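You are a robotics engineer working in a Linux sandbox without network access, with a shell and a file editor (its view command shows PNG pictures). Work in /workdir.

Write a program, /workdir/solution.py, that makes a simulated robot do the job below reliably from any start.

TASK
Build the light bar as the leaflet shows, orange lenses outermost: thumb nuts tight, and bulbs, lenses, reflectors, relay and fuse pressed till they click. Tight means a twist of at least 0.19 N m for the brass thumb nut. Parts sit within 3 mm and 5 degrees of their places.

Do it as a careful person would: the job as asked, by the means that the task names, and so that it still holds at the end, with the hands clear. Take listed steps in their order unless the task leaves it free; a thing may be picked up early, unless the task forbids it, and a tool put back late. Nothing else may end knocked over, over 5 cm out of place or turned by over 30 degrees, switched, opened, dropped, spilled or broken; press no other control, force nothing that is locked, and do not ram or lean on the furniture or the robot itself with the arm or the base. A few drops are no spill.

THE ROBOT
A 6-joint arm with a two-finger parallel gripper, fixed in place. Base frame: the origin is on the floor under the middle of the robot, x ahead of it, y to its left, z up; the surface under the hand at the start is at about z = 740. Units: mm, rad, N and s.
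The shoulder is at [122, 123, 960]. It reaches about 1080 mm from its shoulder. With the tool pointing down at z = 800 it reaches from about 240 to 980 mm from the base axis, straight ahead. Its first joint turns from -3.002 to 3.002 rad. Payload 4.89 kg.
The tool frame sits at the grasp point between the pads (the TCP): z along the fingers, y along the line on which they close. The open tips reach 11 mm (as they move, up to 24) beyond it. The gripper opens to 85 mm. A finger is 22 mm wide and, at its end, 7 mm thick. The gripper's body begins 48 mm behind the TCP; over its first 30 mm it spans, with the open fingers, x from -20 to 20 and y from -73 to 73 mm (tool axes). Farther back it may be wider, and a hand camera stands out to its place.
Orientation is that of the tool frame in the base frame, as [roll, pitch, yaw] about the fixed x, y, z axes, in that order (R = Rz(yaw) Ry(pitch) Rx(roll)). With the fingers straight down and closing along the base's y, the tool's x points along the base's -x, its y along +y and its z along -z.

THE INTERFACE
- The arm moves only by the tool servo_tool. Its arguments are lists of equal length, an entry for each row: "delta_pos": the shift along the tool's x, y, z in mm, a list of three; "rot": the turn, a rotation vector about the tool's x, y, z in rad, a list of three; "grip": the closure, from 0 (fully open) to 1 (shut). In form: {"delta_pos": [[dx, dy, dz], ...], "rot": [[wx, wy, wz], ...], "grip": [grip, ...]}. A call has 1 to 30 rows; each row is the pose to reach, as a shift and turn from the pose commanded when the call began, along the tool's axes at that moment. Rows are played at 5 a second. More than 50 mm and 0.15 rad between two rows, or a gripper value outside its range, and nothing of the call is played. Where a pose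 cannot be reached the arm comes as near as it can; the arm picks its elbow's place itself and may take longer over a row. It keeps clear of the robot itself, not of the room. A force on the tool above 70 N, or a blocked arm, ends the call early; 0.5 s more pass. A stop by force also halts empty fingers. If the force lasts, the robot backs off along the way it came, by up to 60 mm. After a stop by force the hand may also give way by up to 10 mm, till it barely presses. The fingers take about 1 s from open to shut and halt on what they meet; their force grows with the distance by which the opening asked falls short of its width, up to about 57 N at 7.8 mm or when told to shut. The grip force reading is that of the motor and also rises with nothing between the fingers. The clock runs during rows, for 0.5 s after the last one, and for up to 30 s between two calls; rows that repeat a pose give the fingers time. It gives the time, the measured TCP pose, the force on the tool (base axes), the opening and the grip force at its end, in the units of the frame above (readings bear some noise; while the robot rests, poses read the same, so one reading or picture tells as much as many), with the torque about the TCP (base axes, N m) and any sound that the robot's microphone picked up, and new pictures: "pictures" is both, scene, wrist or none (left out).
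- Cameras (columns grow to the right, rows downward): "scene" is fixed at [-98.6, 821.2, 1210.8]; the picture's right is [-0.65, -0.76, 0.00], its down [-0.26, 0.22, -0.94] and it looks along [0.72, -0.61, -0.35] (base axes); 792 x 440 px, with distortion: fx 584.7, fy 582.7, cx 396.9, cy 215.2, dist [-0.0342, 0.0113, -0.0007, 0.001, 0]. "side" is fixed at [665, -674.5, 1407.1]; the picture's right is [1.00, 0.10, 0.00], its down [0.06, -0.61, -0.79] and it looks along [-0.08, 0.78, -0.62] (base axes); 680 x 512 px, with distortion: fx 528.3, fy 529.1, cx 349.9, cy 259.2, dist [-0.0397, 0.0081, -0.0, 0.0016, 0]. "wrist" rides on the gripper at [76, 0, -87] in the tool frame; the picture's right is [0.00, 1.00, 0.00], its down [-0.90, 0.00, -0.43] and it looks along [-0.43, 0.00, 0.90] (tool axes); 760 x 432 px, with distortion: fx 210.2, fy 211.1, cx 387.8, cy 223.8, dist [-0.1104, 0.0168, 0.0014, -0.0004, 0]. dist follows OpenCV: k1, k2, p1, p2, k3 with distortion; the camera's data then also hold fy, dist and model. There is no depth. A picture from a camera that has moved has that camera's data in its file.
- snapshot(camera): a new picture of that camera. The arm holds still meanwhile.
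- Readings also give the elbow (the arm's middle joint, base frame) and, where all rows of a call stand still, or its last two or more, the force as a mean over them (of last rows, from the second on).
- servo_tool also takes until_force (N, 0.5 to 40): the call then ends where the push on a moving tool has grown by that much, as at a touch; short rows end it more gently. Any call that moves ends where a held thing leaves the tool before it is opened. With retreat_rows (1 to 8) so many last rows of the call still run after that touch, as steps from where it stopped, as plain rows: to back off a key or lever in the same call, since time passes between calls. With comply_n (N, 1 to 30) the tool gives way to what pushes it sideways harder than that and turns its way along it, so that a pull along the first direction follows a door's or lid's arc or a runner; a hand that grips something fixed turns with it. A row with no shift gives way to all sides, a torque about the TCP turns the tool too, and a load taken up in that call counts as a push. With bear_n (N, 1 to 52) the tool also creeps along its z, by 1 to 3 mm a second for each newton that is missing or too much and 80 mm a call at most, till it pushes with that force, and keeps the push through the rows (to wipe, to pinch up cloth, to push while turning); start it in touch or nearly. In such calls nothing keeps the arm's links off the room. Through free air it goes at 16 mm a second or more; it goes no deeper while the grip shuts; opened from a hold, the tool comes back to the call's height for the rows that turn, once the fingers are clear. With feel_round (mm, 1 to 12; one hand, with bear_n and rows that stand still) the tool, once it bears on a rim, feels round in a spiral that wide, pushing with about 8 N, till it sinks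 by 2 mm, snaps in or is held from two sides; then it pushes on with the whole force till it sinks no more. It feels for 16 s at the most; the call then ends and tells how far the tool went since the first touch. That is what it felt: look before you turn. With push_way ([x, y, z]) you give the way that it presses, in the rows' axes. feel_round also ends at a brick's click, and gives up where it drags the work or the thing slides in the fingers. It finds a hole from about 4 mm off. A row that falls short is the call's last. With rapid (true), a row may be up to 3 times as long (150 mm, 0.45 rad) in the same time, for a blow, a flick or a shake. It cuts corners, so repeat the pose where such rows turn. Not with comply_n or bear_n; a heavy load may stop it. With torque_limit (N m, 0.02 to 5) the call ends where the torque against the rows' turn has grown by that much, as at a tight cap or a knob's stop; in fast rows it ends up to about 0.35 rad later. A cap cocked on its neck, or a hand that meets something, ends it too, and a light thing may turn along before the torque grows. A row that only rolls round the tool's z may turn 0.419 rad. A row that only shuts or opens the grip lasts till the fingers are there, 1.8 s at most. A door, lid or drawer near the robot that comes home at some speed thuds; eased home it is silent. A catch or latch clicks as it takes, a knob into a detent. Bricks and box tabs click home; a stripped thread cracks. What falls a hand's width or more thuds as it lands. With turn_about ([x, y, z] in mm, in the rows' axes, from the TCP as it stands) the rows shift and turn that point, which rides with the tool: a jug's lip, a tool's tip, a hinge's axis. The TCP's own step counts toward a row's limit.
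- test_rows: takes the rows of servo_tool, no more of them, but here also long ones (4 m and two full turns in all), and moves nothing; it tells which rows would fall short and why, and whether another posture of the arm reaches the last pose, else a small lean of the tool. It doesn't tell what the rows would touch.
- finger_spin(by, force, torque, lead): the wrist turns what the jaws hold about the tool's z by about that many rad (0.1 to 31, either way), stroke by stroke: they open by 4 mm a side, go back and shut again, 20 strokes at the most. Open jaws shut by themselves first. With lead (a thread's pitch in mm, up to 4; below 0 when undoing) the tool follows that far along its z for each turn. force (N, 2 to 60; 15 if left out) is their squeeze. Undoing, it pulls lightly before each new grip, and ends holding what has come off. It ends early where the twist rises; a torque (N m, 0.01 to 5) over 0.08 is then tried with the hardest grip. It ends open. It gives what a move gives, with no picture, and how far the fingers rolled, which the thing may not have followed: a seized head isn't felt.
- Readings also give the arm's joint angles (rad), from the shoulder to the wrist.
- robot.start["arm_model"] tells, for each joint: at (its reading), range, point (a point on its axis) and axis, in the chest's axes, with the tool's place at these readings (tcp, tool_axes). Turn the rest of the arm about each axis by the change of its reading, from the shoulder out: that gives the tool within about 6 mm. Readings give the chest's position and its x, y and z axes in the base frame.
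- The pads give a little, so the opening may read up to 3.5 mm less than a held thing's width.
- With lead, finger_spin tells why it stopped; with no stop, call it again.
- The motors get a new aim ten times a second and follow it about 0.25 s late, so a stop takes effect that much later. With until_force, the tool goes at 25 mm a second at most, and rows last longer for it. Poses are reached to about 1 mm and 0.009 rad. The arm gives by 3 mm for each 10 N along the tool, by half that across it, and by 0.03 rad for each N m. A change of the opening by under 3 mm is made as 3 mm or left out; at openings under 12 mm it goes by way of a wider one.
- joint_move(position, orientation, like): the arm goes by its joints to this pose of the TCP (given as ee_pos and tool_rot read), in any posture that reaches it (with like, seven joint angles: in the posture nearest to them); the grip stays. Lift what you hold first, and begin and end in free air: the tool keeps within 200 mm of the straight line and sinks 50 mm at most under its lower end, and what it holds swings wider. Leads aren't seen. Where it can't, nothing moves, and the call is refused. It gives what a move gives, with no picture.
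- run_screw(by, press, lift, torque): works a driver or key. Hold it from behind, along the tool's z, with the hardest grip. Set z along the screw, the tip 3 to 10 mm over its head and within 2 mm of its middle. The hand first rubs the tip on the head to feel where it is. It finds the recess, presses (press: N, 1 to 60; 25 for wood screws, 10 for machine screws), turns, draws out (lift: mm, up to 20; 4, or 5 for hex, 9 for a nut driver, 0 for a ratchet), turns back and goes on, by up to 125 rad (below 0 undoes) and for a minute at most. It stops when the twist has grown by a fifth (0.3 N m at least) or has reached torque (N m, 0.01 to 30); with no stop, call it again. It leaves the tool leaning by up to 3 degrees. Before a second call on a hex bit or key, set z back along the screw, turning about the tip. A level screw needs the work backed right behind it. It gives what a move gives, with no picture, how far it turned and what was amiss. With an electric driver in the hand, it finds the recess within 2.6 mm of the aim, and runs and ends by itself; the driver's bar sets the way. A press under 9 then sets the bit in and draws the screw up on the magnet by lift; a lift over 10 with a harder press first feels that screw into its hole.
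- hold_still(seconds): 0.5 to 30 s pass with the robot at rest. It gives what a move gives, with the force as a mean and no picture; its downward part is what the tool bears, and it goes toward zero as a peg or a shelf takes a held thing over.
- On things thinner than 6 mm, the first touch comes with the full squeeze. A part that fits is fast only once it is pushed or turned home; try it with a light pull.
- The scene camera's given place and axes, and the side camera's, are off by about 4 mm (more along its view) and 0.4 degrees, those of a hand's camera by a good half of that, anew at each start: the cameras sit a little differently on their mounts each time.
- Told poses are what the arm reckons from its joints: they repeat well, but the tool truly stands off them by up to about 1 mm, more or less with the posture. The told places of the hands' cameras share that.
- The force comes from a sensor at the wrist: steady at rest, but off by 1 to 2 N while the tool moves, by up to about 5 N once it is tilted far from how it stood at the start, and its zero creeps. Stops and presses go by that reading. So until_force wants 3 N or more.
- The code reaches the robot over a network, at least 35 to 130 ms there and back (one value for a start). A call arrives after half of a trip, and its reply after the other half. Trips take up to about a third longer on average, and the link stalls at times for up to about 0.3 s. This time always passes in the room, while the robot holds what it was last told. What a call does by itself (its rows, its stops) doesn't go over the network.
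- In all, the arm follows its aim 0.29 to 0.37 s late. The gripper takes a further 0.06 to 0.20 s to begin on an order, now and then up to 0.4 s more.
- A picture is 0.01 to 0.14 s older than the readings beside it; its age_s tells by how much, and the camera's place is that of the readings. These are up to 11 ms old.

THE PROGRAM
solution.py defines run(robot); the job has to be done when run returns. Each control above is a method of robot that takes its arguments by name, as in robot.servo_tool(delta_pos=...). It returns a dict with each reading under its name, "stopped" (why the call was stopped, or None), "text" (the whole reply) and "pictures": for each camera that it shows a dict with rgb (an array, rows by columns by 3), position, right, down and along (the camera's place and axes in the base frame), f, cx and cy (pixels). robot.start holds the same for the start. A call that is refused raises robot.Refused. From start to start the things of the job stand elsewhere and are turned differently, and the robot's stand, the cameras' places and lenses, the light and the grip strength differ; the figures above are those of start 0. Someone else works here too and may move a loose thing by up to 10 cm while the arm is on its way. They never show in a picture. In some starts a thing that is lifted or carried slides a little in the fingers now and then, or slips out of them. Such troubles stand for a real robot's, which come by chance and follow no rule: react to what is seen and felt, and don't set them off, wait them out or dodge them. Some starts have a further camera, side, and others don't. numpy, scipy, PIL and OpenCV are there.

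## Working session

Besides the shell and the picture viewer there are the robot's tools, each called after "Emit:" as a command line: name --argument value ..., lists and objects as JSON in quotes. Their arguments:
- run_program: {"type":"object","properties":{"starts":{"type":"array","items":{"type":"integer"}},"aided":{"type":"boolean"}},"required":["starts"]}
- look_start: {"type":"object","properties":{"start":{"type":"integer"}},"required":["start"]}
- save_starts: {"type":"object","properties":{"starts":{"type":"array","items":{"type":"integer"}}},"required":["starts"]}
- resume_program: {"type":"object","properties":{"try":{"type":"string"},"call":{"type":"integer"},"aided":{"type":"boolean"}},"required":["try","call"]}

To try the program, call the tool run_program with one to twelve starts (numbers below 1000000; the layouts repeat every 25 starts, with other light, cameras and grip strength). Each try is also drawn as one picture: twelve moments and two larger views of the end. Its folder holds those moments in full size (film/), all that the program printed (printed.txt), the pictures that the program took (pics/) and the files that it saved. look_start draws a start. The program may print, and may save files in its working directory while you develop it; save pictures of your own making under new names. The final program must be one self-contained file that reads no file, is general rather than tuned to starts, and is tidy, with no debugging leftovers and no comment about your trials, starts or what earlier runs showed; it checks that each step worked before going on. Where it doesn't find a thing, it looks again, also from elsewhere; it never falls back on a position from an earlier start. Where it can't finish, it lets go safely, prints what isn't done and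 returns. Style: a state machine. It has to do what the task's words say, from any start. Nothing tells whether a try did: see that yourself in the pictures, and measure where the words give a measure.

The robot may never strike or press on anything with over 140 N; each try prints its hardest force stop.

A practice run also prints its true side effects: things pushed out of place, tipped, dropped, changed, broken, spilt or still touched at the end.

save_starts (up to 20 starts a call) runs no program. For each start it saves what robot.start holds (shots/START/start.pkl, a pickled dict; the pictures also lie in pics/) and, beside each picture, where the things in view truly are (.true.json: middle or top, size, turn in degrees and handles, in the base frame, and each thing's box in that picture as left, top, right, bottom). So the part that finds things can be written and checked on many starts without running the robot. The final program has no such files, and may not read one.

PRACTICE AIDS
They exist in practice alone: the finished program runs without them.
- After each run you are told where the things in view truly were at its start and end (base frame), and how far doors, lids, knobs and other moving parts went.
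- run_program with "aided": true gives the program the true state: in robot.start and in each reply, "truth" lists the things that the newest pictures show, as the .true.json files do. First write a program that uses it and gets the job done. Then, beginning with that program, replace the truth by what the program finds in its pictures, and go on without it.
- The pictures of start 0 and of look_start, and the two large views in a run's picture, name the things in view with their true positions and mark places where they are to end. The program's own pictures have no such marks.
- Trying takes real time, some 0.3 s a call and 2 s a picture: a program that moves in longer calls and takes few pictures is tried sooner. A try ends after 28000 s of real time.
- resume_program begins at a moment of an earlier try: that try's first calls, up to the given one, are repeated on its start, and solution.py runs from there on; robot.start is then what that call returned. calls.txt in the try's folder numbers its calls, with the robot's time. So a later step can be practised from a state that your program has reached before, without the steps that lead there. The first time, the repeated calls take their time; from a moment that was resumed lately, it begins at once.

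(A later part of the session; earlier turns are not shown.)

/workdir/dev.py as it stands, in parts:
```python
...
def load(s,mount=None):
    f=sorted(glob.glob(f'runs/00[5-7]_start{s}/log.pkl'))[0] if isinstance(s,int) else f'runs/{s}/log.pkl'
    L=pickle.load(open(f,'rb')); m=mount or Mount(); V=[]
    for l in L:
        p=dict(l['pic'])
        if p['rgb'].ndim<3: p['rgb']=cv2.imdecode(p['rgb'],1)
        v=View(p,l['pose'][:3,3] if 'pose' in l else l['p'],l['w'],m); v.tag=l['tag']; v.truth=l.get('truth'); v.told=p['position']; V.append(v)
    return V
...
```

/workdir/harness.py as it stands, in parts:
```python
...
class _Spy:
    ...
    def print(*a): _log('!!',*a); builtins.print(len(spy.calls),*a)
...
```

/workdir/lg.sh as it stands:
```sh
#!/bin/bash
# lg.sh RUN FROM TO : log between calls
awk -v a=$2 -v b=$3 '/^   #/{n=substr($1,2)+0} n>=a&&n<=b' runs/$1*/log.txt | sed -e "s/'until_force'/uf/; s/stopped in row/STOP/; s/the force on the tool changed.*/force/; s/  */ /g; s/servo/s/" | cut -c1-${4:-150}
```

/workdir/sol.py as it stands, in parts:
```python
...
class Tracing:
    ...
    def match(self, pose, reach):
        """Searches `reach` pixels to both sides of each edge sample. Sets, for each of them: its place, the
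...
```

Emit:
run_program --starts '[100,104,109,112,121,122,107,108,110,101,105,114]'

```text
start 100: the program ran to its end; ended at 1304 s after 574 calls; force stops 1, the hardest at 121 N; side effects: none; picture: runs/035_start100/film.png
truly, at the start (base frame, mm): white light bar middle [701.0, 177.0, 760.0], turned -92.0 degrees; black gasket middle [825.0, 515.0, 759.0], turned -90.0 degrees; grey lamp back middle [740.0, 515.0, 756.0], turned -90.0 degrees; black gasket middle [836.0, -186.0, 759.0], turned -93.0 degrees; grey lamp back middle [751.0, -182.0, 757.0], turned -93.0 degrees; brass thumb nut middle [593.0, 589.0, 758.0], turned -90.0 degrees; led bulb middle [805.0, 632.0, 747.0], turned 85.0 degrees; brass thumb nut middle [604.0, 490.0, 758.0], turned 83.0 degrees; led bulb middle [540.0, 418.0, 756.0], turned 25.0 degrees; orange lens middle [659.0, 588.0, 763.0], turned -90.0 degrees; red lens middle [659.0, 515.0, 763.0], turned -90.0 degrees; round reflector middle [659.0, 442.0, 754.0], turned -90.0 degrees; blue relay middle [547.0, 458.0, 763.0], turned -176.0 degrees; brass thumb nut middle [539.0, -231.0, 758.0], turned -104.0 degrees; led bulb middle [564.0, -84.0, 756.0], turned -177.0 degrees; brass thumb nut middle [599.0, -120.0, 758.0], turned -94.0 degrees
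truly, at the end (base frame, mm): white light bar middle [701.0, 177.0, 760.0], turned -92.0 degrees; black gasket middle [731.0, 316.0, 756.0], turned -92.0 degrees; grey lamp back middle [731.0, 316.0, 765.0], turned -92.0 degrees; black gasket middle [723.0, 36.0, 756.0], turned -92.0 degrees; grey lamp back middle [723.0, 36.0, 765.0], turned -92.0 degrees; brass thumb nut middle [729.0, 254.0, 777.0], turned -123.0 degrees; led bulb middle [730.0, 290.0, 776.0], turned -16.0 degrees; brass thumb nut middle [733.0, 378.0, 777.0], turned 57.0 degrees; led bulb middle [732.0, 342.0, 776.0], turned -46.0 degrees; orange lens middle [732.0, 342.0, 783.0], turned -92.0 degrees; red lens middle [730.0, 290.0, 783.0], turned -92.0 degrees; round reflector middle [669.0, 318.0, 759.0], turned -106.0 degrees; blue relay middle [731.0, 176.0, 775.0], turned -92.0 degrees; brass thumb nut middle [725.0, 98.0, 777.0], turned -84.0 degrees; led bulb middle [722.0, 10.0, 776.0], turned 118.0 degrees; brass thumb nut middle [721.0, -26.0, 777.0], turned -117.0 degrees
66 left lamp back: stopped in row 8: the held thing left the tool
574 The light bar is built.
done 20/20 calls 574 real 2523

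start 104: the program ran to its end; ended at 1456 s after 650 calls; force stops 1, the hardest at 70 N; side effects: none; picture: runs/035_start104/film.png
truly, at the start (base frame, mm): white light bar middle [815.0, 211.0, 760.0], turned -87.0 degrees; black gasket middle [929.0, 585.0, 759.0], turned -86.0 degrees; grey lamp back middle [848.0, 544.0, 756.0], turned 87.0 degrees; black gasket middle [925.0, -135.0, 759.0], turned -90.0 degrees; grey lamp back middle [840.0, -135.0, 757.0], turned -90.0 degrees; brass thumb nut middle [663.0, 646.0, 758.0], turned -139.0 degrees; led bulb middle [614.0, 617.0, 747.0], turned 52.0 degrees; brass thumb nut middle [697.0, 580.0, 758.0], turned -86.0 degrees; led bulb middle [611.0, 537.0, 747.0], turned -177.0 degrees; orange lens middle [747.0, 641.0, 763.0], turned 37.0 degrees; red lens middle [764.0, 573.0, 763.0], turned -86.0 degrees; round reflector middle [769.0, 500.0, 754.0], turned -86.0 degrees; blue relay middle [660.0, 471.0, 763.0], turned -93.0 degrees; brass thumb nut middle [878.0, -244.0, 750.0], turned 17.0 degrees; led bulb middle [748.0, -210.0, 756.0], turned -107.0 degrees; brass thumb nut middle [696.0, -173.0, 758.0], turned 71.0 degrees
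truly, at the end (base frame, mm): white light bar middle [815.0, 211.0, 760.0], turned -87.0 degrees; black gasket middle [832.0, 352.0, 756.0], turned -87.0 degrees; grey lamp back middle [832.0, 352.0, 765.0], turned 93.0 degrees; black gasket middle [849.0, 73.0, 756.0], turned -87.0 degrees; grey lamp back middle [849.0, 72.0, 765.0], turned -86.0 degrees; brass thumb nut middle [836.0, 290.0, 777.0], turned -177.0 degrees; led bulb middle [833.0, 325.0, 776.0], turned -153.0 degrees; brass thumb nut middle [829.0, 414.0, 777.0], turned -116.0 degrees; led bulb middle [831.0, 378.0, 776.0], turned 48.0 degrees; orange lens middle [831.0, 378.0, 783.0], turned 94.0 degrees; red lens middle [834.0, 326.0, 783.0], turned -87.0 degrees; round reflector middle [770.0, 348.0, 759.0], turned -100.0 degrees; blue relay middle [845.0, 212.0, 775.0], turned -87.0 degrees; brass thumb nut middle [845.0, 134.0, 777.0], turned 32.0 degrees; led bulb middle [847.0, 98.0, 776.0], turned -72.0 degrees; brass thumb nut middle [852.0, 11.0, 777.0], turned 141.0 degrees
83 right lamp back: stopped in row 14: the held thing left the tool
381 left inner bulb: the fingers missed the part
416 left inner bulb: the part isn't fast yet
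650 The light bar is built.
done 20/20 calls 650 real 3044

start 109: the program ran to its end; ended at 1288 s after 578 calls; force stops 1, the hardest at 94 N; side effects: none; picture: runs/035_start109/film.png
truly, at the start (base frame, mm): white light bar middle [792.0, 211.0, 760.0], turned -96.0 degrees; black gasket middle [925.0, 565.0, 759.0], turned -90.0 degrees; grey lamp back middle [840.0, 565.0, 757.0], turned -90.0 degrees; black gasket middle [925.0, -135.0, 759.0], turned -90.0 degrees; grey lamp back middle [840.0, -135.0, 756.0], turned -90.0 degrees; brass thumb nut middle [643.0, 652.0, 758.0], turned 4.0 degrees; led bulb middle [617.0, 539.0, 747.0], turned 157.0 degrees; brass thumb nut middle [704.0, 582.0, 758.0], turned -37.0 degrees; led bulb middle [648.0, 583.0, 756.0], turned 91.0 degrees; orange lens middle [714.0, 676.0, 761.0], turned 61.0 degrees; red lens middle [776.0, 569.0, 763.0], turned 1.0 degrees; round reflector middle [759.0, 492.0, 754.0], turned -90.0 degrees; blue relay middle [649.0, 441.0, 758.0], turned -115.0 degrees; brass thumb nut middle [693.0, -61.0, 758.0], turned -90.0 degrees; led bulb middle [669.0, -189.0, 756.0], turned -25.0 degrees; brass thumb nut middle [738.0, -187.0, 758.0], turned 155.0 degrees
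truly, at the end (base frame, mm): white light bar middle [791.0, 211.0, 760.0], turned -96.0 degrees; black gasket middle [833.0, 347.0, 756.0], turned -97.0 degrees; grey lamp back middle [833.0, 347.0, 765.0], turned -96.0 degrees; black gasket middle [801.0, 69.0, 756.0], turned 84.0 degrees; grey lamp back middle [801.0, 69.0, 765.0], turned 83.0 degrees; brass thumb nut middle [808.0, 130.0, 777.0], turned -48.0 degrees; led bulb middle [836.0, 373.0, 776.0], turned -142.0 degrees; brass thumb nut middle [840.0, 408.0, 777.0], turned -53.0 degrees; led bulb middle [830.0, 321.0, 776.0], turned -156.0 degrees; orange lens middle [836.0, 373.0, 783.0], turned 84.0 degrees; red lens middle [830.0, 321.0, 783.0], turned 84.0 degrees; round reflector middle [771.0, 354.0, 759.0], turned -107.0 degrees; blue relay middle [821.0, 208.0, 774.0], turned -97.0 degrees; brass thumb nut middle [826.0, 285.0, 777.0], turned -81.0 degrees; led bulb middle [804.0, 94.0, 776.0], turned -112.0 degrees; brass thumb nut middle [794.0, 7.0, 777.0], turned -167.0 degrees
578 The light bar is built.
done 20/20 calls 578 real 2558

start 112: the program ran to its end; ended at 1577 s after 717 calls; force stops 0; side effects: none; picture: runs/035_start112/film.png
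truly, at the start (base frame, mm): white light bar middle [687.0, 203.0, 760.0], turned -120.0 degrees; black gasket middle [825.0, 556.0, 759.0], turned -91.0 degrees; grey lamp back middle [740.0, 557.0, 756.0], turned -91.0 degrees; black gasket middle [825.0, -135.0, 759.0], turned -90.0 degrees; grey lamp back middle [740.0, -135.0, 757.0], turned -90.0 degrees; brass thumb nut middle [568.0, 657.0, 758.0], turned 66.0 degrees; led bulb middle [512.0, 507.0, 747.0], turned 165.0 degrees; brass thumb nut middle [593.0, 571.0, 758.0], turned -91.0 degrees; led bulb middle [554.0, 522.0, 756.0], turned -179.0 degrees; orange lens middle [660.0, 631.0, 763.0], turned -91.0 degrees; red lens middle [659.0, 558.0, 763.0], turned -91.0 degrees; round reflector middle [661.0, 497.0, 754.0], turned 90.0 degrees; blue relay middle [538.0, 471.0, 763.0], turned -179.0 degrees; brass thumb nut middle [628.0, -70.0, 758.0], turned -165.0 degrees; led bulb middle [610.0, -162.0, 756.0], turned 131.0 degrees; brass thumb nut middle [600.0, -309.0, 749.0], turned 149.0 degrees
truly, at the end (base frame, mm): white light bar middle [678.0, 201.0, 760.0], turned -122.0 degrees; black gasket middle [774.0, 306.0, 756.0], turned -122.0 degrees; grey lamp back middle [774.0, 306.0, 765.0], turned -121.0 degrees; black gasket middle [627.0, 67.0, 756.0], turned 58.0 degrees; grey lamp back middle [627.0, 68.0, 765.0], turned 58.0 degrees; brass thumb nut middle [660.0, 120.0, 777.0], turned 14.0 degrees; led bulb middle [760.0, 284.0, 776.0], turned 118.0 degrees; brass thumb nut middle [806.0, 359.0, 777.0], turned -120.0 degrees; led bulb middle [787.0, 328.0, 776.0], turned -167.0 degrees; orange lens middle [787.0, 328.0, 783.0], turned -121.0 degrees; red lens middle [760.0,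 284.0, 783.0], turned -121.0 degrees; round reflector middle [721.0, 339.0, 759.0], turned 49.0 degrees; blue relay middle [703.0, 184.0, 775.0], turned 58.0 degrees; brass thumb nut middle [741.0, 253.0, 777.0], turned -142.0 degrees; led bulb middle [614.0, 45.0, 776.0], turned 179.0 degrees; brass thumb nut middle [595.0, 15.0, 777.0], turned 160.0 degrees
552 right reflector: the part isn't in its place
564 right reflector: the part is stuck
574 right reflector: the part is stuck
682 fuse: the part isn't fast yet
717 The light bar is built.
done 20/20 calls 717 real 3361

start 121: the program ran to its end; ended at 1432 s after 603 calls; force stops 0; side effects: none; picture: runs/035_start121/film.png
truly, at the start (base frame, mm): white light bar middle [685.0, 273.0, 760.0], turned -94.0 degrees; black gasket middle [782.0, 622.0, 759.0], turned -89.0 degrees; grey lamp back middle [697.0, 621.0, 757.0], turned -89.0 degrees; black gasket middle [775.0, -85.0, 759.0], turned -90.0 degrees; grey lamp back middle [690.0, -85.0, 757.0], turned -90.0 degrees; brass thumb nut middle [444.0, 700.0, 749.0], turned 34.0 degrees; led bulb middle [630.0, 664.0, 756.0], turned 152.0 degrees; brass thumb nut middle [555.0, 597.0, 758.0], turned -90.0 degrees; led bulb middle [526.0, 648.0, 756.0], turned 131.0 degrees; orange lens middle [609.0, 725.0, 763.0], turned 31.0 degrees; red lens middle [616.0, 620.0, 763.0], turned -89.0 degrees; round reflector middle [617.0, 547.0, 754.0], turned -89.0 degrees; blue relay middle [492.0, 546.0, 763.0], turned -179.0 degrees; brass thumb nut middle [600.0, -176.0, 758.0], turned -13.0 degrees; led bulb middle [547.0, 33.0, 747.0], turned 53.0 degrees; brass thumb nut middle [465.0, -136.0, 752.0], turned -89.0 degrees
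truly, at the end (base frame, mm): white light bar middle [685.0, 273.0, 760.0], turned -94.0 degrees; black gasket middle [720.0, 411.0, 756.0], turned -94.0 degrees; grey lamp back middle [720.0, 411.0, 765.0], turned -94.0 degrees; black gasket middle [702.0, 131.0, 756.0], turned 86.0 degrees; grey lamp back middle [702.0, 131.0, 765.0], turned 87.0 degrees; brass thumb nut middle [716.0, 349.0, 777.0], turned -119.0 degrees; led bulb middle [721.0, 437.0, 776.0], turned -49.0 degrees; brass thumb nut middle [724.0, 473.0, 777.0], turned -119.0 degrees; led bulb middle [718.0, 385.0, 776.0], turned 177.0 degrees; orange lens middle [721.0, 437.0, 783.0], turned 86.0 degrees; red lens middle [718.0, 385.0, 783.0], turned -94.0 degrees; round reflector middle [658.0, 415.0, 759.0], turned -111.0 degrees; blue relay middle [715.0, 271.0, 775.0], turned 86.0 degrees; brass thumb nut middle [698.0, 70.0, 777.0], turned -73.0 degrees; led bulb middle [700.0, 105.0, 776.0], turned 132.0 degrees; brass thumb nut middle [706.0, 193.0, 777.0], turned -112.0 degrees
603 The light bar is built.
done 20/20 calls 603 real 2666

start 122: the program ran to its end; ended at 1347 s after 603 calls; force stops 0; side effects: none; picture: runs/035_start122/film.png
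truly, at the start (base frame, mm): white light bar middle [648.0, 277.0, 760.0], turned 91.0 degrees; black gasket middle [775.0, 615.0, 759.0], turned -90.0 degrees; grey lamp back middle [690.0, 615.0, 756.0], turned -90.0 degrees; black gasket middle [775.0, -85.0, 759.0], turned -90.0 degrees; grey lamp back middle [690.0, -85.0, 756.0], turned -90.0 degrees; brass thumb nut middle [690.0, 724.0, 750.0], turned 0.0 degrees; led bulb middle [787.0, 731.0, 747.0], turned 101.0 degrees; brass thumb nut middle [543.0, 627.0, 758.0], turned -90.0 degrees; led bulb middle [465.0, 601.0, 747.0], turned -137.0 degrees; orange lens middle [609.0, 688.0, 763.0], turned -90.0 degrees; red lens middle [593.0, 605.0, 763.0], turned -96.0 degrees; round reflector middle [609.0, 542.0, 754.0], turned -90.0 degrees; blue relay middle [480.0, 520.0, 763.0], turned -143.0 degrees; brass thumb nut middle [553.0, -72.0, 758.0], turned 68.0 degrees; led bulb middle [495.0, -132.0, 756.0], turned -160.0 degrees; brass thumb nut middle [496.0, -17.0, 758.0], turned 115.0 degrees
truly, at the end (base frame, mm): white light bar middle [648.0, 277.0, 760.0], turned 92.0 degrees; black gasket middle [618.0, 416.0, 756.0], turned -88.0 degrees; grey lamp back middle [618.0, 416.0, 765.0], turned -88.0 degrees; black gasket middle [626.0, 136.0, 756.0], turned -89.0 degrees; grey lamp back middle [626.0, 136.0, 765.0], turned -89.0 degrees; brass thumb nut middle [620.0, 354.0, 777.0], turned -52.0 degrees; led bulb middle [619.0, 390.0, 776.0], turned -104.0 degrees; brass thumb nut middle [616.0, 478.0, 777.0], turned -82.0 degrees; led bulb middle [617.0, 442.0, 776.0], turned -44.0 degrees; orange lens middle [617.0, 442.0, 783.0], turned -88.0 degrees; red lens middle [619.0, 390.0,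 783.0], turned -88.0 degrees; round reflector middle [680.0, 418.0, 759.0], turned -114.0 degrees; blue relay middle [618.0, 276.0, 775.0], turned -88.0 degrees; brass thumb nut middle [624.0, 198.0, 777.0], turned 87.0 degrees; led bulb middle [625.0, 162.0, 776.0], turned -103.0 degrees; brass thumb nut middle [628.0, 74.0, 777.0], turned 176.0 degrees
603 The light bar is built.
done 20/20 calls 603 real 2546

start 107: the program ran to its end; ended at 1396 s after 595 calls; force stops 0; side effects: none; picture: runs/035_start107/film.png
truly, at the start (base frame, mm): white light bar middle [736.0, 172.0, 760.0], turned -89.0 degrees; black gasket middle [825.0, 515.0, 759.0], turned -90.0 degrees; grey lamp back middle [740.0, 515.0, 756.0], turned -90.0 degrees; black gasket middle [825.0, -185.0, 759.0], turned -90.0 degrees; grey lamp back middle [740.0, -185.0, 757.0], turned -90.0 degrees; brass thumb nut middle [594.0, 571.0, 758.0], turned -145.0 degrees; led bulb middle [545.0, 608.0, 756.0], turned -13.0 degrees; brass thumb nut middle [593.0, 527.0, 758.0], turned -90.0 degrees; led bulb middle [502.0, 526.0, 747.0], turned 170.0 degrees; orange lens middle [659.0, 588.0, 763.0], turned -90.0 degrees; red lens middle [659.0, 515.0, 763.0], turned -90.0 degrees; round reflector middle [659.0, 442.0, 754.0], turned -90.0 degrees; blue relay middle [585.0, 447.0, 768.0], turned -90.0 degrees; brass thumb nut middle [772.0, -307.0, 752.0], turned -7.0 degrees; led bulb middle [488.0, -162.0, 747.0], turned 9.0 degrees; brass thumb nut middle [593.0, -173.0, 758.0], turned -90.0 degrees
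truly, at the end (base frame, mm): white light bar middle [735.0, 172.0, 760.0], turned -89.0 degrees; black gasket middle [759.0, 313.0, 756.0], turned -89.0 degrees; grey lamp back middle [759.0, 312.0, 765.0], turned -89.0 degrees; black gasket middle [763.0, 33.0, 756.0], turned -89.0 degrees; grey lamp back middle [763.0, 33.0, 765.0], turned -89.0 degrees; brass thumb nut middle [760.0, 250.0, 777.0], turned 179.0 degrees; led bulb middle [759.0, 286.0, 776.0], turned 136.0 degrees; brass thumb nut middle [758.0, 374.0, 777.0], turned -114.0 degrees; led bulb middle [758.0, 338.0, 776.0], turned 106.0 degrees; orange lens middle [758.0, 338.0, 783.0], turned -89.0 degrees; red lens middle [759.0, 286.0, 783.0], turned -89.0 degrees; round reflector middle [697.0, 311.0, 759.0], turned -105.0 degrees; blue relay middle [765.0, 173.0, 775.0], turned -89.0 degrees; brass thumb nut middle [762.0, 94.0, 777.0], turned -82.0 degrees; led bulb middle [763.0, 6.0, 776.0], turned 64.0 degrees; brass thumb nut middle [764.0, -30.0, 777.0], turned -90.0 degrees
201 right outer thumb nut: the part is no longer where it was seen
595 The light bar is built.
done 20/20 calls 595 real 2839

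start 108: the program ran to its end; ended at 1388 s after 609 calls; force stops 0; side effects: none; picture: runs/035_start108/film.png
truly, at the start (base frame, mm): white light bar middle [564.0, 457.0, 760.0], turned -46.0 degrees; black gasket middle [396.0, 771.0, 759.0], turned -45.0 degrees; grey lamp back middle [336.0, 711.0, 757.0], turned -45.0 degrees; black gasket middle [891.0, 276.0, 759.0], turned -45.0 degrees; grey lamp back middle [831.0, 216.0, 757.0], turned -45.0 degrees; brass thumb nut middle [267.0, 447.0, 749.0], turned -34.0 degrees; led bulb middle [189.0, 581.0, 756.0], turned -97.0 degrees; brass thumb nut middle [223.0, 615.0, 758.0], turned -45.0 degrees; led bulb middle [233.0, 552.0, 756.0], turned -61.0 degrees; orange lens middle [166.0, 664.0, 763.0], turned -38.0 degrees; red lens middle [279.0, 653.0, 763.0], turned -45.0 degrees; round reflector middle [320.0, 602.0, 754.0], turned -63.0 degrees; blue relay middle [209.0, 726.0, 763.0], turned 151.0 degrees; brass thumb nut middle [670.0, 173.0, 758.0], turned -86.0 degrees; led bulb middle [655.0, 39.0, 747.0], turned -120.0 degrees; brass thumb nut middle [718.0, 120.0, 758.0], turned -45.0 degrees
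truly, at the end (base frame, mm): white light bar middle [564.0, 456.0, 760.0], turned -45.0 degrees; black gasket middle [484.0, 574.0, 756.0], turned 135.0 degrees; grey lamp back middle [484.0, 574.0, 765.0], turned 135.0 degrees; black gasket middle [680.0, 375.0, 756.0], turned -45.0 degrees; grey lamp back middle [680.0, 374.0, 765.0], turned -45.0 degrees; brass thumb nut middle [527.0, 530.0, 777.0], turned -62.0 degrees; led bulb middle [502.0, 556.0, 776.0], turned 120.0 degrees; brass thumb nut middle [440.0, 618.0, 777.0], turned -76.0 degrees; led bulb middle [466.0, 593.0, 776.0], turned -30.0 degrees; orange lens middle [466.0, 593.0, 783.0], turned -45.0 degrees; red lens middle [502.0, 556.0, 783.0], turned 135.0 degrees; round reflector middle [440.0, 531.0, 759.0], turned -77.0 degrees; blue relay middle [585.0, 477.0, 775.0], turned -45.0 degrees; brass thumb nut middle [724.0, 330.0, 777.0], turned -89.0 degrees; led bulb middle [662.0, 393.0, 776.0], turned -56.0 degrees; brass thumb nut middle [637.0, 419.0, 777.0], turned -24.0 degrees
40 left gasket: stopped in row 19: the held thing left the tool
79 left lamp back: the fingers met something on their way down
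170 left inner thumb nut: the part has slid too far in the fingers
609 The light bar is built.
done 20/20 calls 609 real 2635

start 110: the program ran to its end; ended at 1298 s after 597 calls; force stops 0; side effects: none; picture: runs/035_start110/film.png
truly, at the start (base frame, mm): white light bar middle [775.0, 315.0, 760.0], turned -90.0 degrees; black gasket middle [867.0, 674.0, 759.0], turned -90.0 degrees; grey lamp back middle [782.0, 674.0, 756.0], turned -90.0 degrees; black gasket middle [875.0, -35.0, 759.0], turned -90.0 degrees; grey lamp back middle [790.0, -35.0, 757.0], turned -90.0 degrees; brass thumb nut middle [623.0, 767.0, 758.0], turned 16.0 degrees; led bulb middle [579.0, 684.0, 756.0], turned -15.0 degrees; brass thumb nut middle [635.0, 687.0, 758.0], turned -90.0 degrees; led bulb middle [575.0, 602.0, 756.0], turned -74.0 degrees; orange lens middle [702.0, 748.0, 763.0], turned -90.0 degrees; red lens middle [701.0, 675.0, 763.0], turned -90.0 degrees; round reflector middle [701.0, 602.0, 754.0], turned -90.0 degrees; blue relay middle [627.0, 607.0, 768.0], turned -90.0 degrees; brass thumb nut middle [571.0, -15.0, 750.0], turned 90.0 degrees; led bulb middle [602.0, 40.0, 756.0], turned 76.0 degrees; brass thumb nut middle [643.0, -23.0, 758.0], turned -90.0 degrees
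truly, at the end (base frame, mm): white light bar middle [774.0, 315.0, 760.0], turned -90.0 degrees; black gasket middle [800.0, 455.0, 756.0], turned -90.0 degrees; grey lamp back middle [801.0, 455.0, 765.0], turned -90.0 degrees; black gasket middle [800.0, 175.0, 756.0], turned 90.0 degrees; grey lamp back middle [801.0, 175.0, 765.0], turned 90.0 degrees; brass thumb nut middle [801.0, 393.0, 777.0], turned -40.0 degrees; led bulb middle [801.0, 429.0, 776.0], turned -130.0 degrees; brass thumb nut middle [801.0, 517.0, 777.0], turned -111.0 degrees; led bulb middle [801.0, 481.0, 776.0], turned -105.0 degrees; orange lens middle [801.0, 481.0, 783.0], turned -90.0 degrees; red lens middle [801.0, 429.0, 783.0], turned -90.0 degrees; round reflector middle [739.0, 455.0, 759.0], turned -103.0 degrees; blue relay middle [804.0, 315.0, 775.0], turned -90.0 degrees; brass thumb nut middle [800.0, 237.0, 777.0], turned 97.0 degrees; led bulb middle [800.0, 149.0, 776.0], turned -76.0 degrees; brass thumb nut middle [800.0, 113.0, 777.0], turned -88.0 degrees
597 The light bar is built.
done 20/20 calls 597 real 2644

start 101: the program ran to its end; ended at 1347 s after 607 calls; force stops 1, the hardest at 70 N; side effects: none; picture: runs/035_start101/film.png
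truly, at the start (base frame, mm): white light bar middle [830.0, 211.0, 760.0], turned -90.0 degrees; black gasket middle [927.0, 580.0, 759.0], turned -86.0 degrees; grey lamp back middle [842.0, 574.0, 756.0], turned -86.0 degrees; black gasket middle [925.0, -135.0, 759.0], turned -90.0 degrees; grey lamp back middle [837.0, -185.0, 757.0], turned -94.0 degrees; brass thumb nut middle [705.0, 609.0, 758.0], turned -2.0 degrees; led bulb middle [643.0, 509.0, 756.0], turned 57.0 degrees; brass thumb nut middle [701.0, 549.0, 758.0], turned 121.0 degrees; led bulb middle [658.0, 564.0, 756.0], turned -11.0 degrees; orange lens middle [761.0, 659.0, 763.0], turned -135.0 degrees; red lens middle [761.0, 569.0, 763.0], turned -86.0 degrees; round reflector middle [766.0, 496.0, 754.0], turned -86.0 degrees; blue relay middle [650.0, 458.0, 763.0], turned -96.0 degrees; brass thumb nut middle [588.0, -42.0, 749.0], turned -94.0 degrees; led bulb middle [670.0, -99.0, 756.0], turned 148.0 degrees; brass thumb nut middle [614.0, -250.0, 752.0], turned -2.0 degrees
truly, at the end (base frame, mm): white light bar middle [829.0, 212.0, 760.0], turned -90.0 degrees; black gasket middle [856.0, 352.0, 756.0], turned -90.0 degrees; grey lamp back middle [856.0, 351.0, 765.0], turned -90.0 degrees; black gasket middle [855.0, 71.0, 756.0], turned -91.0 degrees; grey lamp back middle [855.0, 71.0, 765.0], turned -90.0 degrees; brass thumb nut middle [856.0, 289.0, 777.0], turned -41.0 degrees; led bulb middle [856.0, 377.0, 776.0], turned -120.0 degrees; brass thumb nut middle [856.0, 413.0, 777.0], turned 88.0 degrees; led bulb middle [856.0, 325.0, 776.0], turned -179.0 degrees; orange lens middle [856.0, 377.0, 783.0], turned -90.0 degrees; red lens middle [856.0, 325.0,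 783.0], turned -91.0 degrees; round reflector middle [794.0, 352.0, 759.0], turned -98.0 degrees; blue relay middle [859.0, 212.0, 775.0], turned -90.0 degrees; brass thumb nut middle [854.0, 9.0, 777.0], turned -44.0 degrees; led bulb middle [855.0, 45.0, 776.0], turned -180.0 degrees; brass thumb nut middle [855.0, 133.0, 777.0], turned -45.0 degrees
607 The light bar is built.
done 20/20 calls 607 real 2591

start 105: the program ran to its end; ended at 1446 s after 626 calls; force stops 0; side effects: none; picture: runs/035_start105/film.png
truly, at the start (base frame, mm): white light bar middle [613.0, 488.0, 760.0], turned -45.0 degrees; black gasket middle [398.0, 777.0, 759.0], turned -43.0 degrees; grey lamp back middle [340.0, 715.0, 757.0], turned -43.0 degrees; black gasket middle [901.0, 267.0, 759.0], turned -49.0 degrees; grey lamp back middle [836.0, 211.0, 756.0], turned -49.0 degrees; brass thumb nut middle [103.0, 655.0, 749.0], turned 136.0 degrees; led bulb middle [180.0, 606.0, 763.0], turned -43.0 degrees; brass thumb nut middle [231.0, 616.0, 758.0], turned -43.0 degrees; led bulb middle [186.0, 652.0, 756.0], turned -75.0 degrees; orange lens middle [206.0, 710.0, 763.0], turned 89.0 degrees; red lens middle [285.0, 656.0, 763.0], turned -43.0 degrees; round reflector middle [338.0, 606.0, 754.0], turned -43.0 degrees; blue relay middle [304.0, 867.0, 754.0], turned 111.0 degrees; brass thumb nut middle [714.0, 236.0, 758.0], turned -71.0 degrees; led bulb middle [721.0, 183.0, 756.0], turned 33.0 degrees; brass thumb nut middle [750.0, 8.0, 758.0], turned -16.0 degrees
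truly, at the end (base frame, mm): white light bar middle [613.0, 487.0, 760.0], turned -45.0 degrees; black gasket middle [533.0, 605.0, 756.0], turned 134.0 degrees; grey lamp back middle [533.0, 605.0, 765.0], turned 134.0 degrees; black gasket middle [730.0, 406.0, 756.0], turned -46.0 degrees; grey lamp back middle [730.0, 406.0, 765.0], turned -45.0 degrees; brass thumb nut middle [686.0, 450.0, 777.0], turned -17.0 degrees; led bulb middle [551.0, 587.0, 776.0], turned -59.0 degrees; brass thumb nut middle [489.0, 649.0, 777.0], turned -64.0 degrees; led bulb middle [515.0, 624.0, 776.0], turned -45.0 degrees; orange lens middle [515.0, 624.0, 783.0], turned -46.0 degrees; red lens middle [551.0, 587.0, 783.0], turned 134.0 degrees; round reflector middle [489.0, 562.0, 759.0], turned -48.0 degrees; blue relay middle [635.0, 508.0, 775.0], turned -45.0 degrees; brass thumb nut middle [577.0, 561.0, 777.0], turned -67.0 degrees; led bulb middle [748.0, 388.0, 776.0], turned 164.0 degrees; brass thumb nut middle [773.0, 362.0, 777.0], turned -2.0 degrees
96 left outer thumb nut: the part is stuck
626 The light bar is built.
done 20/20 calls 626 real 2767

start 114: the program ran to its end; ended at 1426 s after 644 calls; force stops 1, the hardest at 142 N; side effects: none; picture: runs/035_start114/film.png
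truly, at the start (base frame, mm): white light bar middle [788.0, 223.0, 760.0], turned -87.0 degrees; black gasket middle [875.0, 565.0, 759.0], turned -90.0 degrees; grey lamp back middle [790.0, 565.0, 757.0], turned -90.0 degrees; black gasket middle [875.0, -135.0, 759.0], turned -90.0 degrees; grey lamp back middle [790.0, -135.0, 757.0], turned -90.0 degrees; brass thumb nut middle [599.0, 688.0, 752.0], turned 179.0 degrees; led bulb middle [618.0, 618.0, 756.0], turned -170.0 degrees; brass thumb nut middle [645.0, 559.0, 758.0], turned 43.0 degrees; led bulb middle [788.0, 680.0, 747.0], turned 97.0 degrees; orange lens middle [709.0, 638.0, 763.0], turned -90.0 degrees; red lens middle [709.0, 565.0, 763.0], turned -90.0 degrees; round reflector middle [709.0, 492.0, 754.0], turned -90.0 degrees; blue relay middle [641.0, 434.0, 754.0], turned -116.0 degrees; brass thumb nut middle [650.0, -82.0, 758.0], turned -162.0 degrees; led bulb middle [569.0, -130.0, 747.0], turned -161.0 degrees; brass thumb nut middle [591.0, 1.0, 749.0], turned 90.0 degrees
truly, at the end (base frame, mm): white light bar middle [787.0, 223.0, 760.0], turned -87.0 degrees; black gasket middle [807.0, 364.0, 756.0], turned -88.0 degrees; grey lamp back middle [807.0, 364.0, 765.0], turned -87.0 degrees; black gasket middle [820.0, 84.0, 756.0], turned -87.0 degrees; grey lamp back middle [819.0, 84.0, 765.0], turned -87.0 degrees; brass thumb nut middle [817.0, 146.0, 777.0], turned -173.0 degrees; led bulb middle [808.0, 338.0, 776.0], turned 135.0 degrees; brass thumb nut middle [804.0, 426.0, 777.0], turned 21.0 degrees; led bulb middle [806.0, 390.0, 776.0], turned 92.0 degrees; orange lens middle [806.0, 390.0, 783.0], turned -87.0 degrees; red lens middle [808.0, 338.0, 782.0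], turned -87.0 degrees; round reflector middle [745.0, 361.0, 759.0], turned -94.0 degrees; blue relay middle [817.0, 225.0, 774.0], turned 93.0 degrees; brass thumb nut middle [822.0, 22.0, 777.0], turned -164.0 degrees; led bulb middle [821.0, 58.0, 776.0], turned 138.0 degrees; brass thumb nut middle [810.0, 302.0, 777.0], turned -106.0 degrees
450 right inner bulb: the fingers met something on their way down
644 The light bar is built.
done 20/20 calls 644 real 2655
```

```bash
cd /workdir; cat > a8.py <<'E'
import pickle,glob,sys,re
for f in sorted(glob.glob(f'runs/{sys.argv[1]}*/rec.pkl')):
    C=pickle.load(open(f,'rb'))['calls']; h=' '.join(str(c[2].get('heard')) for c in C)
    print(f[5:-8],'snaps',h.count('snap'),'pops',h.count('pop'),set(re.findall('[a-z]+',h))-{'one','snap','pop'} or '')
    for k,(n,kw,r) in enumerate(C,1):
        s=r['stopped']
        if s and not re.search('as much as|amount asked|left the tool',s): print('   ',k,s[:250])
E
python a8.py 035
```

```text
035_start100 snaps 12 pops 0 
    267 stopped in row 5: it sank and bears again, or is held from two sides; the commanded pose is now the measured one
    554 stopped in row 3: the force on the tool passed its limit at 121 N (the readings are from after the stop); the commanded pose is now the measured one
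035_start101 snaps 12 pops 0 
    59 stopped in row 5: it sank and bears again, or is held from two sides; the commanded pose is now the measured one
    586 stopped in row 6: the force on the tool passed its limit at 70 N (the readings are from after the stop); the commanded pose is now the measured one
035_start104 snaps 13 pops 1 
    71 stopped in row 5: it sank and bears again, or is held from two sides; the commanded pose is now the measured one
    415 stopped in row 1: the force on the tool passed its limit at 70 N (the readings are from after the stop); the commanded pose is now the measured one
    514 stopped in row 5: it sank and bears again, or is held from two sides; the commanded pose is now the measured one
035_start105 snaps 12 pops 0 
    160 stopped in row 5: it sank and bears again, or is held from two sides; the commanded pose is now the measured one
035_start107 snaps 12 pops 0 
    538 stopped in row 5: it sank and bears again, or is held from two sides; the commanded pose is now the measured one
035_start108 snaps 12 pops 0 
    71 stopped in row 5: it sank and bears again, or is held from two sides; the commanded pose is now the measured one
035_start109 snaps 12 pops 0 
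    45 stopped in row 5: it sank and bears again, or is held from two sides; the commanded pose is now the measured one
    558 stopped in row 2: the force on the tool passed its limit at 94 N (the readings are from after the stop); the commanded pose is now the measured one
035_start110 snaps 13 pops 1 
035_start112 snaps 13 pops 1 
    44 stopped in row 5: it sank and bears again, or is held from two sides; the commanded pose is now the measured one
    78 stopped in row 5: it sank and bears again, or is held from two sides; the commanded pose is now the measured one
    96 stopped in row 5: it sank and bears again, or is held from two sides; the commanded pose is now the measured one
    111 stopped in row 5: it sank and bears again, or is held from two sides; the commanded pose is now the measured one
    591 stopped in row 5: it sank and bears again, or is held from two sides; the commanded pose is now the measured one
    658 stopped in row 5: it sank and bears again, or is held from two sides; the commanded pose is now the measured one
    705 stopped in row 5: it sank and bears again, or is held from two sides; the commanded pose is now the measured one
035_start114 snaps 12 pops 0 
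    621 stopped in row 4: the force on the tool passed its limit at 142 N (the readings are from after the stop); the commanded pose is now the measured one
035_start121 snaps 12 pops 0 
035_start122 snaps 12 pops 0 
    95 stopped in row 5: it sank and bears again, or is held from two sides; the commanded pose is now the measured one
    203 stopped in row 5: it sank and bears again, or is held from two sides; the commanded pose is now the measured one
```

```bash
cd /workdir && ./lg.sh 035_start114 609 623 110; ./lg.sh 035_start100 548 555 110; ./lg.sh 035_start109 555 559 110; ./lg.sh 035_start101 583 587 110; ./lg.sh 035_start104 410 416 110
```

```text
 #609 t1362 s6 {'bear_n': 25} [796.8, 224.7, 798.0] F[-6.8, -2.5, 24.1] Mz0.08 w27.9 g48.6 
 height 5.3
 height 5.3
 seat [817.27 226.14 754.56]
PUSH relay @609 real2488
 #610 t1363 s1 [797.2, 224.7, 798.3] F[-3.9, -1.8, 9.5] Mz0.05 w27.9 g49.1 
 #611 t1364 s1 [797.3, 224.8, 798.6] F[-2.9, -1.8, 5.0] Mz0.06 w27.9 g49.2 
 #612 t1365 s1 [797.4, 224.8, 798.6] F[-3.0, -1.8, 2.8] Mz0.06 w27.9 g48.8 
 #613 t1366 s1 [797.3, 224.8, 798.6] F[0.9, -0.5, 0.1] Mz0.05 w36.7 g0.1 
 #614 t1367 s2 [797.9, 224.9, 834.8] F[1.1, -0.5, -0.1] Mz0.03 w36.7 g0.0 
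 #615 t1369 s6 [818.2, 226.3, 835.4] F[0.2, -0.3, -0.4] Mz0.0 w0.0 g39.4 
 #616 t1370 s1 [818.1, 226.4, 834.9] F[0.0, -0.1, -0.1] Mz-0.01 w0.0 g38.7 
 #617 t1371 s3 {uf: 5.0} [818.1, 226.1, 821.4] F[-0.4, 0.0, 0.0] Mz0.01 w0.0 g39.5 
 #618 t1373 s9 {uf: 5.0} [818.1, 226.1, 821.3] F[0.3, -0.3, 0.3] Mz0.01 w0.0 g39.7 STOP 5: force
 #619 t1375 s8 {'bear_n': 12} [818.2, 226.1, 821.2] F[-2.7, -0.5, 12.0] Mz0.0 w0.0 g38.5 
 #620 t1377 s8 {'bear_n': 30} [818.5, 226.5, 820.6] F[-6.2, -0.6, 30.4] Mz-0.02 w0.0 g39.4 
 #621 t1378 s8 {'bear_n': 52} [820.8, 226.3, 816.2] F[-1.0, -0.1, 3.6] Mz0.0 w0.0 g38.3 STOP 4: the force on t
 #622 t1379 s1 [820.8, 226.3, 816.2] F[0.2, -0.1, 0.4] Mz0.0 w0.0 g39.7 stops so far: 1, the hardest at 142 N
CHECK relay @622 real2552
 #623 t1381 s3P [820.6, 226.4, 851.0] F[0.1, 0.4, 0.0] Mz-0.01 w0.0 g39.7 stops so far: 1, the hardest at 142 
 like relay 1.17 d[ 0.05 -0.45 0.02] r[ 0.31 -0. 0.42]
INSPECT fuse @623 real2556
 #548 t1249 s7 [730.7, 177.2, 837.2] F[0.2, -0.1, 0.1] Mz0.02 w0.0 g37.0 
 #549 t1250 s1 [730.8, 177.3, 837.1] F[0.2, -0.1, 0.2] Mz0.03 w0.0 g37.6 
 #550 t1251 s3 {uf: 5.0} [730.7, 177.4, 823.0] F[0.0, -0.1, 1.3] Mz0.03 w0.0 g36.9 
 #551 t1253 s10 {uf: 5.0} [730.7, 177.6, 822.9] F[0.2, 0.1, 1.0] Mz0.03 w0.0 g35.7 STOP 5: force
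 #552 t1255 s8 {'bear_n': 12} [730.8, 177.9, 822.8] F[-0.3, 2.0, 11.1] Mz0.02 w0.0 g35.8 
 #553 t1257 s8 {'bear_n': 30} [732.1, 178.0, 821.8] F[-3.5, -0.2, 30.6] Mz0.01 w0.0 g36.9 
 #554 t1258 s8 {'bear_n': 52} [731.1, 177.8, 817.6] F[-1.4, -1.0, 1.7] Mz0.04 w0.0 g35.3 STOP 3: the force on 
CHECK relay @554 real2430
 #555 t1260 s3P [731.3, 177.9, 851.8] F[-0.3, 0.2, 0.1] Mz0.0 w0.0 g37.0 stops so far: 1, the hardest at 121 N
 like relay 0.77 d[ 0.51 -0.48 0.2 ] r[ 0.55 -0.01 -0.22]
INSPECT fuse @555 real2434
 #555 t1242 s9 {uf: 5.0} [820.5, 209.0, 821.8] F[-0.7, 0.0, 1.3] Mz0.0 w0.0 g37.0 STOP 5: force
 #556 t1244 s8 {'bear_n': 12} [820.4, 208.8, 821.8] F[-2.4, 1.9, 12.0] Mz-0.02 w0.0 g36.6 
 #557 t1246 s8 {'bear_n': 30} [821.3, 208.9, 820.7] F[-4.4, 0.1, 30.0] Mz-0.01 w0.0 g37.1 
 #558 t1247 s8 {'bear_n': 52} [820.5, 209.1, 817.0] F[-1.1, 0.1, 1.6] Mz0.01 w0.0 g37.9 STOP 2: the force on t
CHECK relay @558 real2470
 #559 t1248 s3P [820.9, 209.5, 851.3] F[-0.6, 0.0, -0.1] Mz-0.02 w0.0 g37.4 stops so far: 1, the hardest at 94
 like relay 1.06 d[ 0.84 -0.47 0.02] r[0.66 0.44 0.31]
INSPECT fuse @559 real2473
 #583 t1297 s3 {uf: 5.0} [859.7, 212.4, 822.6] F[-0.1, 0.3, -0.7] Mz-0.04 w0.0 g49.2 
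 #584 t1298 s9 {uf: 5.0} [860.0, 211.8, 822.0] F[0.0, 0.0, 0.0] Mz-0.02 w0.0 g49.1 STOP 5: force
 #585 t1300 s8 {'bear_n': 12} [860.5, 211.7, 821.9] F[-0.5, -1.6, 11.7] Mz0.0 w0.0 g50.7 
 #586 t1302 s8 {'bear_n': 30} [860.9, 211.9, 817.2] F[-1.2, -0.4, 1.0] Mz-0.03 w0.0 g51.0 STOP 6: the force on
CHECK relay @586 real2484
 #587 t1304 s3P [861.3, 212.0, 851.3] F[-0.3, 0.1, -0.4] Mz-0.03 w0.0 g48.8 stops so far: 1, the hardest at 70
 like relay 1.03 d[-0.21 0.01 -0.08] r[ 0.54 -0.35 0.03]
INSPECT fuse @587 real2488
 #410 t971 s8 {'bear_n': 52} [833.3, 325.7, 823.1] F[-9.3, -3.6, 52.3] Mz0.03 w0.0 g52.9 
 #411 t974 s8 {'bear_n': 52} [833.2, 325.6, 823.1] F[-3.4, -1.4, 51.9] Mz0.02 w0.0 g52.9 
 #412 t974 s1 [833.1, 325.5, 823.3] F[3.4, 1.8, 21.0] Mz0.01 w0.0 g52.2 
 #413 t975 s1 [832.2, 324.9, 823.5] F[2.6, 0.2, 7.6] Mz-0.01 w0.0 g52.5 
 #414 t976 s1 [831.2, 324.9, 823.8] F[0.8, -0.6, 4.4] Mz0.0 w0.0 g52.5 
 #415 t978 s1 [831.2, 324.6, 824.3] F[0.2, -0.2, 0.6] Mz0.01 w0.0 g47.4 STOP 1: the force on the tool passed i
CHECK left inner bulb @415 real2007
 #416 t979 s3P [831.7, 324.6, 859.1] F[0.7, -0.5, -0.1] Mz0.0 w0.0 g47.7 stops so far: 1, the hardest at 70 N
!! left inner bulb: the part isn't fast yet
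RECOVER left inner bulb @416 real2011
FIND_BAR left inner bulb @416 real2011
```

```bash
cd /workdir && cat > a9.py <<'E'
import glob,re,pickle,collections,numpy as np
R=collections.defaultdict(list)
for f in sorted(glob.glob('runs/03[145]*/log.txt')):
    C=pickle.load(open(f.replace('log.txt','rec.pkl'),'rb'))['calls']; job={}; j=''
    for l in open(f):
        m=re.match(r'(PUSH|RESEAT) (.*) @',l)
        if m: j=m[2].split()[-1] if m[1]=='PUSH' else 'reseat'
        m=re.match(r' +#(\d+)',l)
        if m: job[int(m[1])]=j
    for k,(n,kw,r) in enumerate(C):
        if kw.get('bear_n')==12 and not C[k-2][2]['stopped'] and 'until_force' in C[k-2][1]:
            z0=C[k-3][2]['ee_pos'][2]-C[k-2][1]['delta_pos'][-1][2]-6; out=[]; i=k
            while 'bear_n' in C[i][1]: out.append(f"{C[i][2]['ee_pos'][2]-z0:.1f}"+('*' if 'snap' in str(C[i][2].get('heard')) else '')); i+=1
            R[job[k+1]].append('/'.join(out))
for k,v in R.items(): print(k,*v)
E
python a9.py; ./lg.sh 035_start104 386 410 100 | grep -E "part|held|height|bear|STOP"
```

```text
reflector 1.4/0.2* 1.2/0.6/-0.3* 1.4/0.8/-0.1* 1.3/0.6/-0.4* 1.5/1.0/0.0* 1.7/0.2* 1.1/-0.1* 1.6/0.4* 1.9/1.4/0.2* 1.3/-0.1* 1.1/0.0* 1.7/1.4/0.3* 1.8/1.3/0.3* 1.6/1.0/0.1* 1.3/1.1/-0.0* 0.9/-0.4* 0.8/-0.4* 1.4/1.0/-0.0* 0.7/-0.4* 0.8/-0.5* 1.2/0.9/-0.2* 1.8/1.4/0.3* 1.5/0.2* 1.4/0.3* 1.1/0.8/-0.3* 1.5/1.1/-0.0*
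lens -0.9/-1.1/-1.2/-1.2
reseat -0.3/-1.6* -0.6/-0.8/-0.8/-0.8 -0.1/-0.3/-0.6/-0.6 2.6/2.2* 1.7/1.6/1.4/1.1 -0.4/-0.6/-0.9/-0.9 -0.6/-0.8/-1.2/-1.2 -0.7/-1.0/-1.0/-1.0 -0.6/-0.9/-1.0/-1.0 2.1/1.8/0.8* 1.5/1.3/1.1/1.1
fuse 6.6/1.2* 4.6/0.7* -20.4/-20.4/-20.4/-20.4
bulb 2.3/1.4*
relay 5.6/4.6/0.4* 5.2/0.5* 6.0/4.9/1.2* 6.0/5.4/1.0*
 held 0.31 d[-0.01 -0.01 -0. ] r[ 0. -0.01 -0. ] at[833.16 325.48 796.58]
 held 0.39 d[0.05 0.01 0.04] r[ 0. -0. -0.] at[833.14 325.58 790.53]
 height 12.8
 #394 t945 s6 {'bear_n': 3} [815.3, 320.0, 798.7] F[0.9, 0.9, 3.8] Mz-0.03 w13.5 g62.5 
 #395 t947 s6 {'bear_n': 10} [815.1, 320.1, 798.5] F[-0.4, 0.8, 10.6] Mz-0.04 w13.5 g62.8 
 #396 t949 s6 {'bear_n': 25} [815.0, 319.8, 797.9] F[-4.8, -0.3, 24.6] Mz-0.07 w13.5 g63.1 
 height -1.4
 height -1.4
 #397 t951 s7 {'bear_n': 40} [814.3, 319.6, 797.2] F[-5.2, 0.7, 40.9] Mz-0.03 w13.5 g63.1 
 #398 t953 s7 {'bear_n': 52} [814.6, 319.6, 793.4] F[-1.5, -0.6, 53.3] Mz-0.16 w13.5 g63.0 
 height -5.4
 #407 t964 s4 {uf: 5.0} [833.4, 325.6, 823.5] F[0.5, -0.2, 1.4] Mz0.01 w0.0 g47.9 STOP 4: force
 #408 t967 s8 {'bear_n': 12} [833.3, 325.8, 823.4] F[0.0, -2.5, 11.4] Mz0.0 w0.0 g52.7 
 #409 t969 s8 {'bear_n': 30} [833.4, 325.7, 823.2] F[-5.4, -0.8, 30.8] Mz0.02 w0.0 g53.2 
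 #410 t971 s8 {'bear_n': 52} [833.3, 325.7, 823.1] F[-9.3, -3.6, 52.3] Mz0.03 w0.0 g52.9 
```

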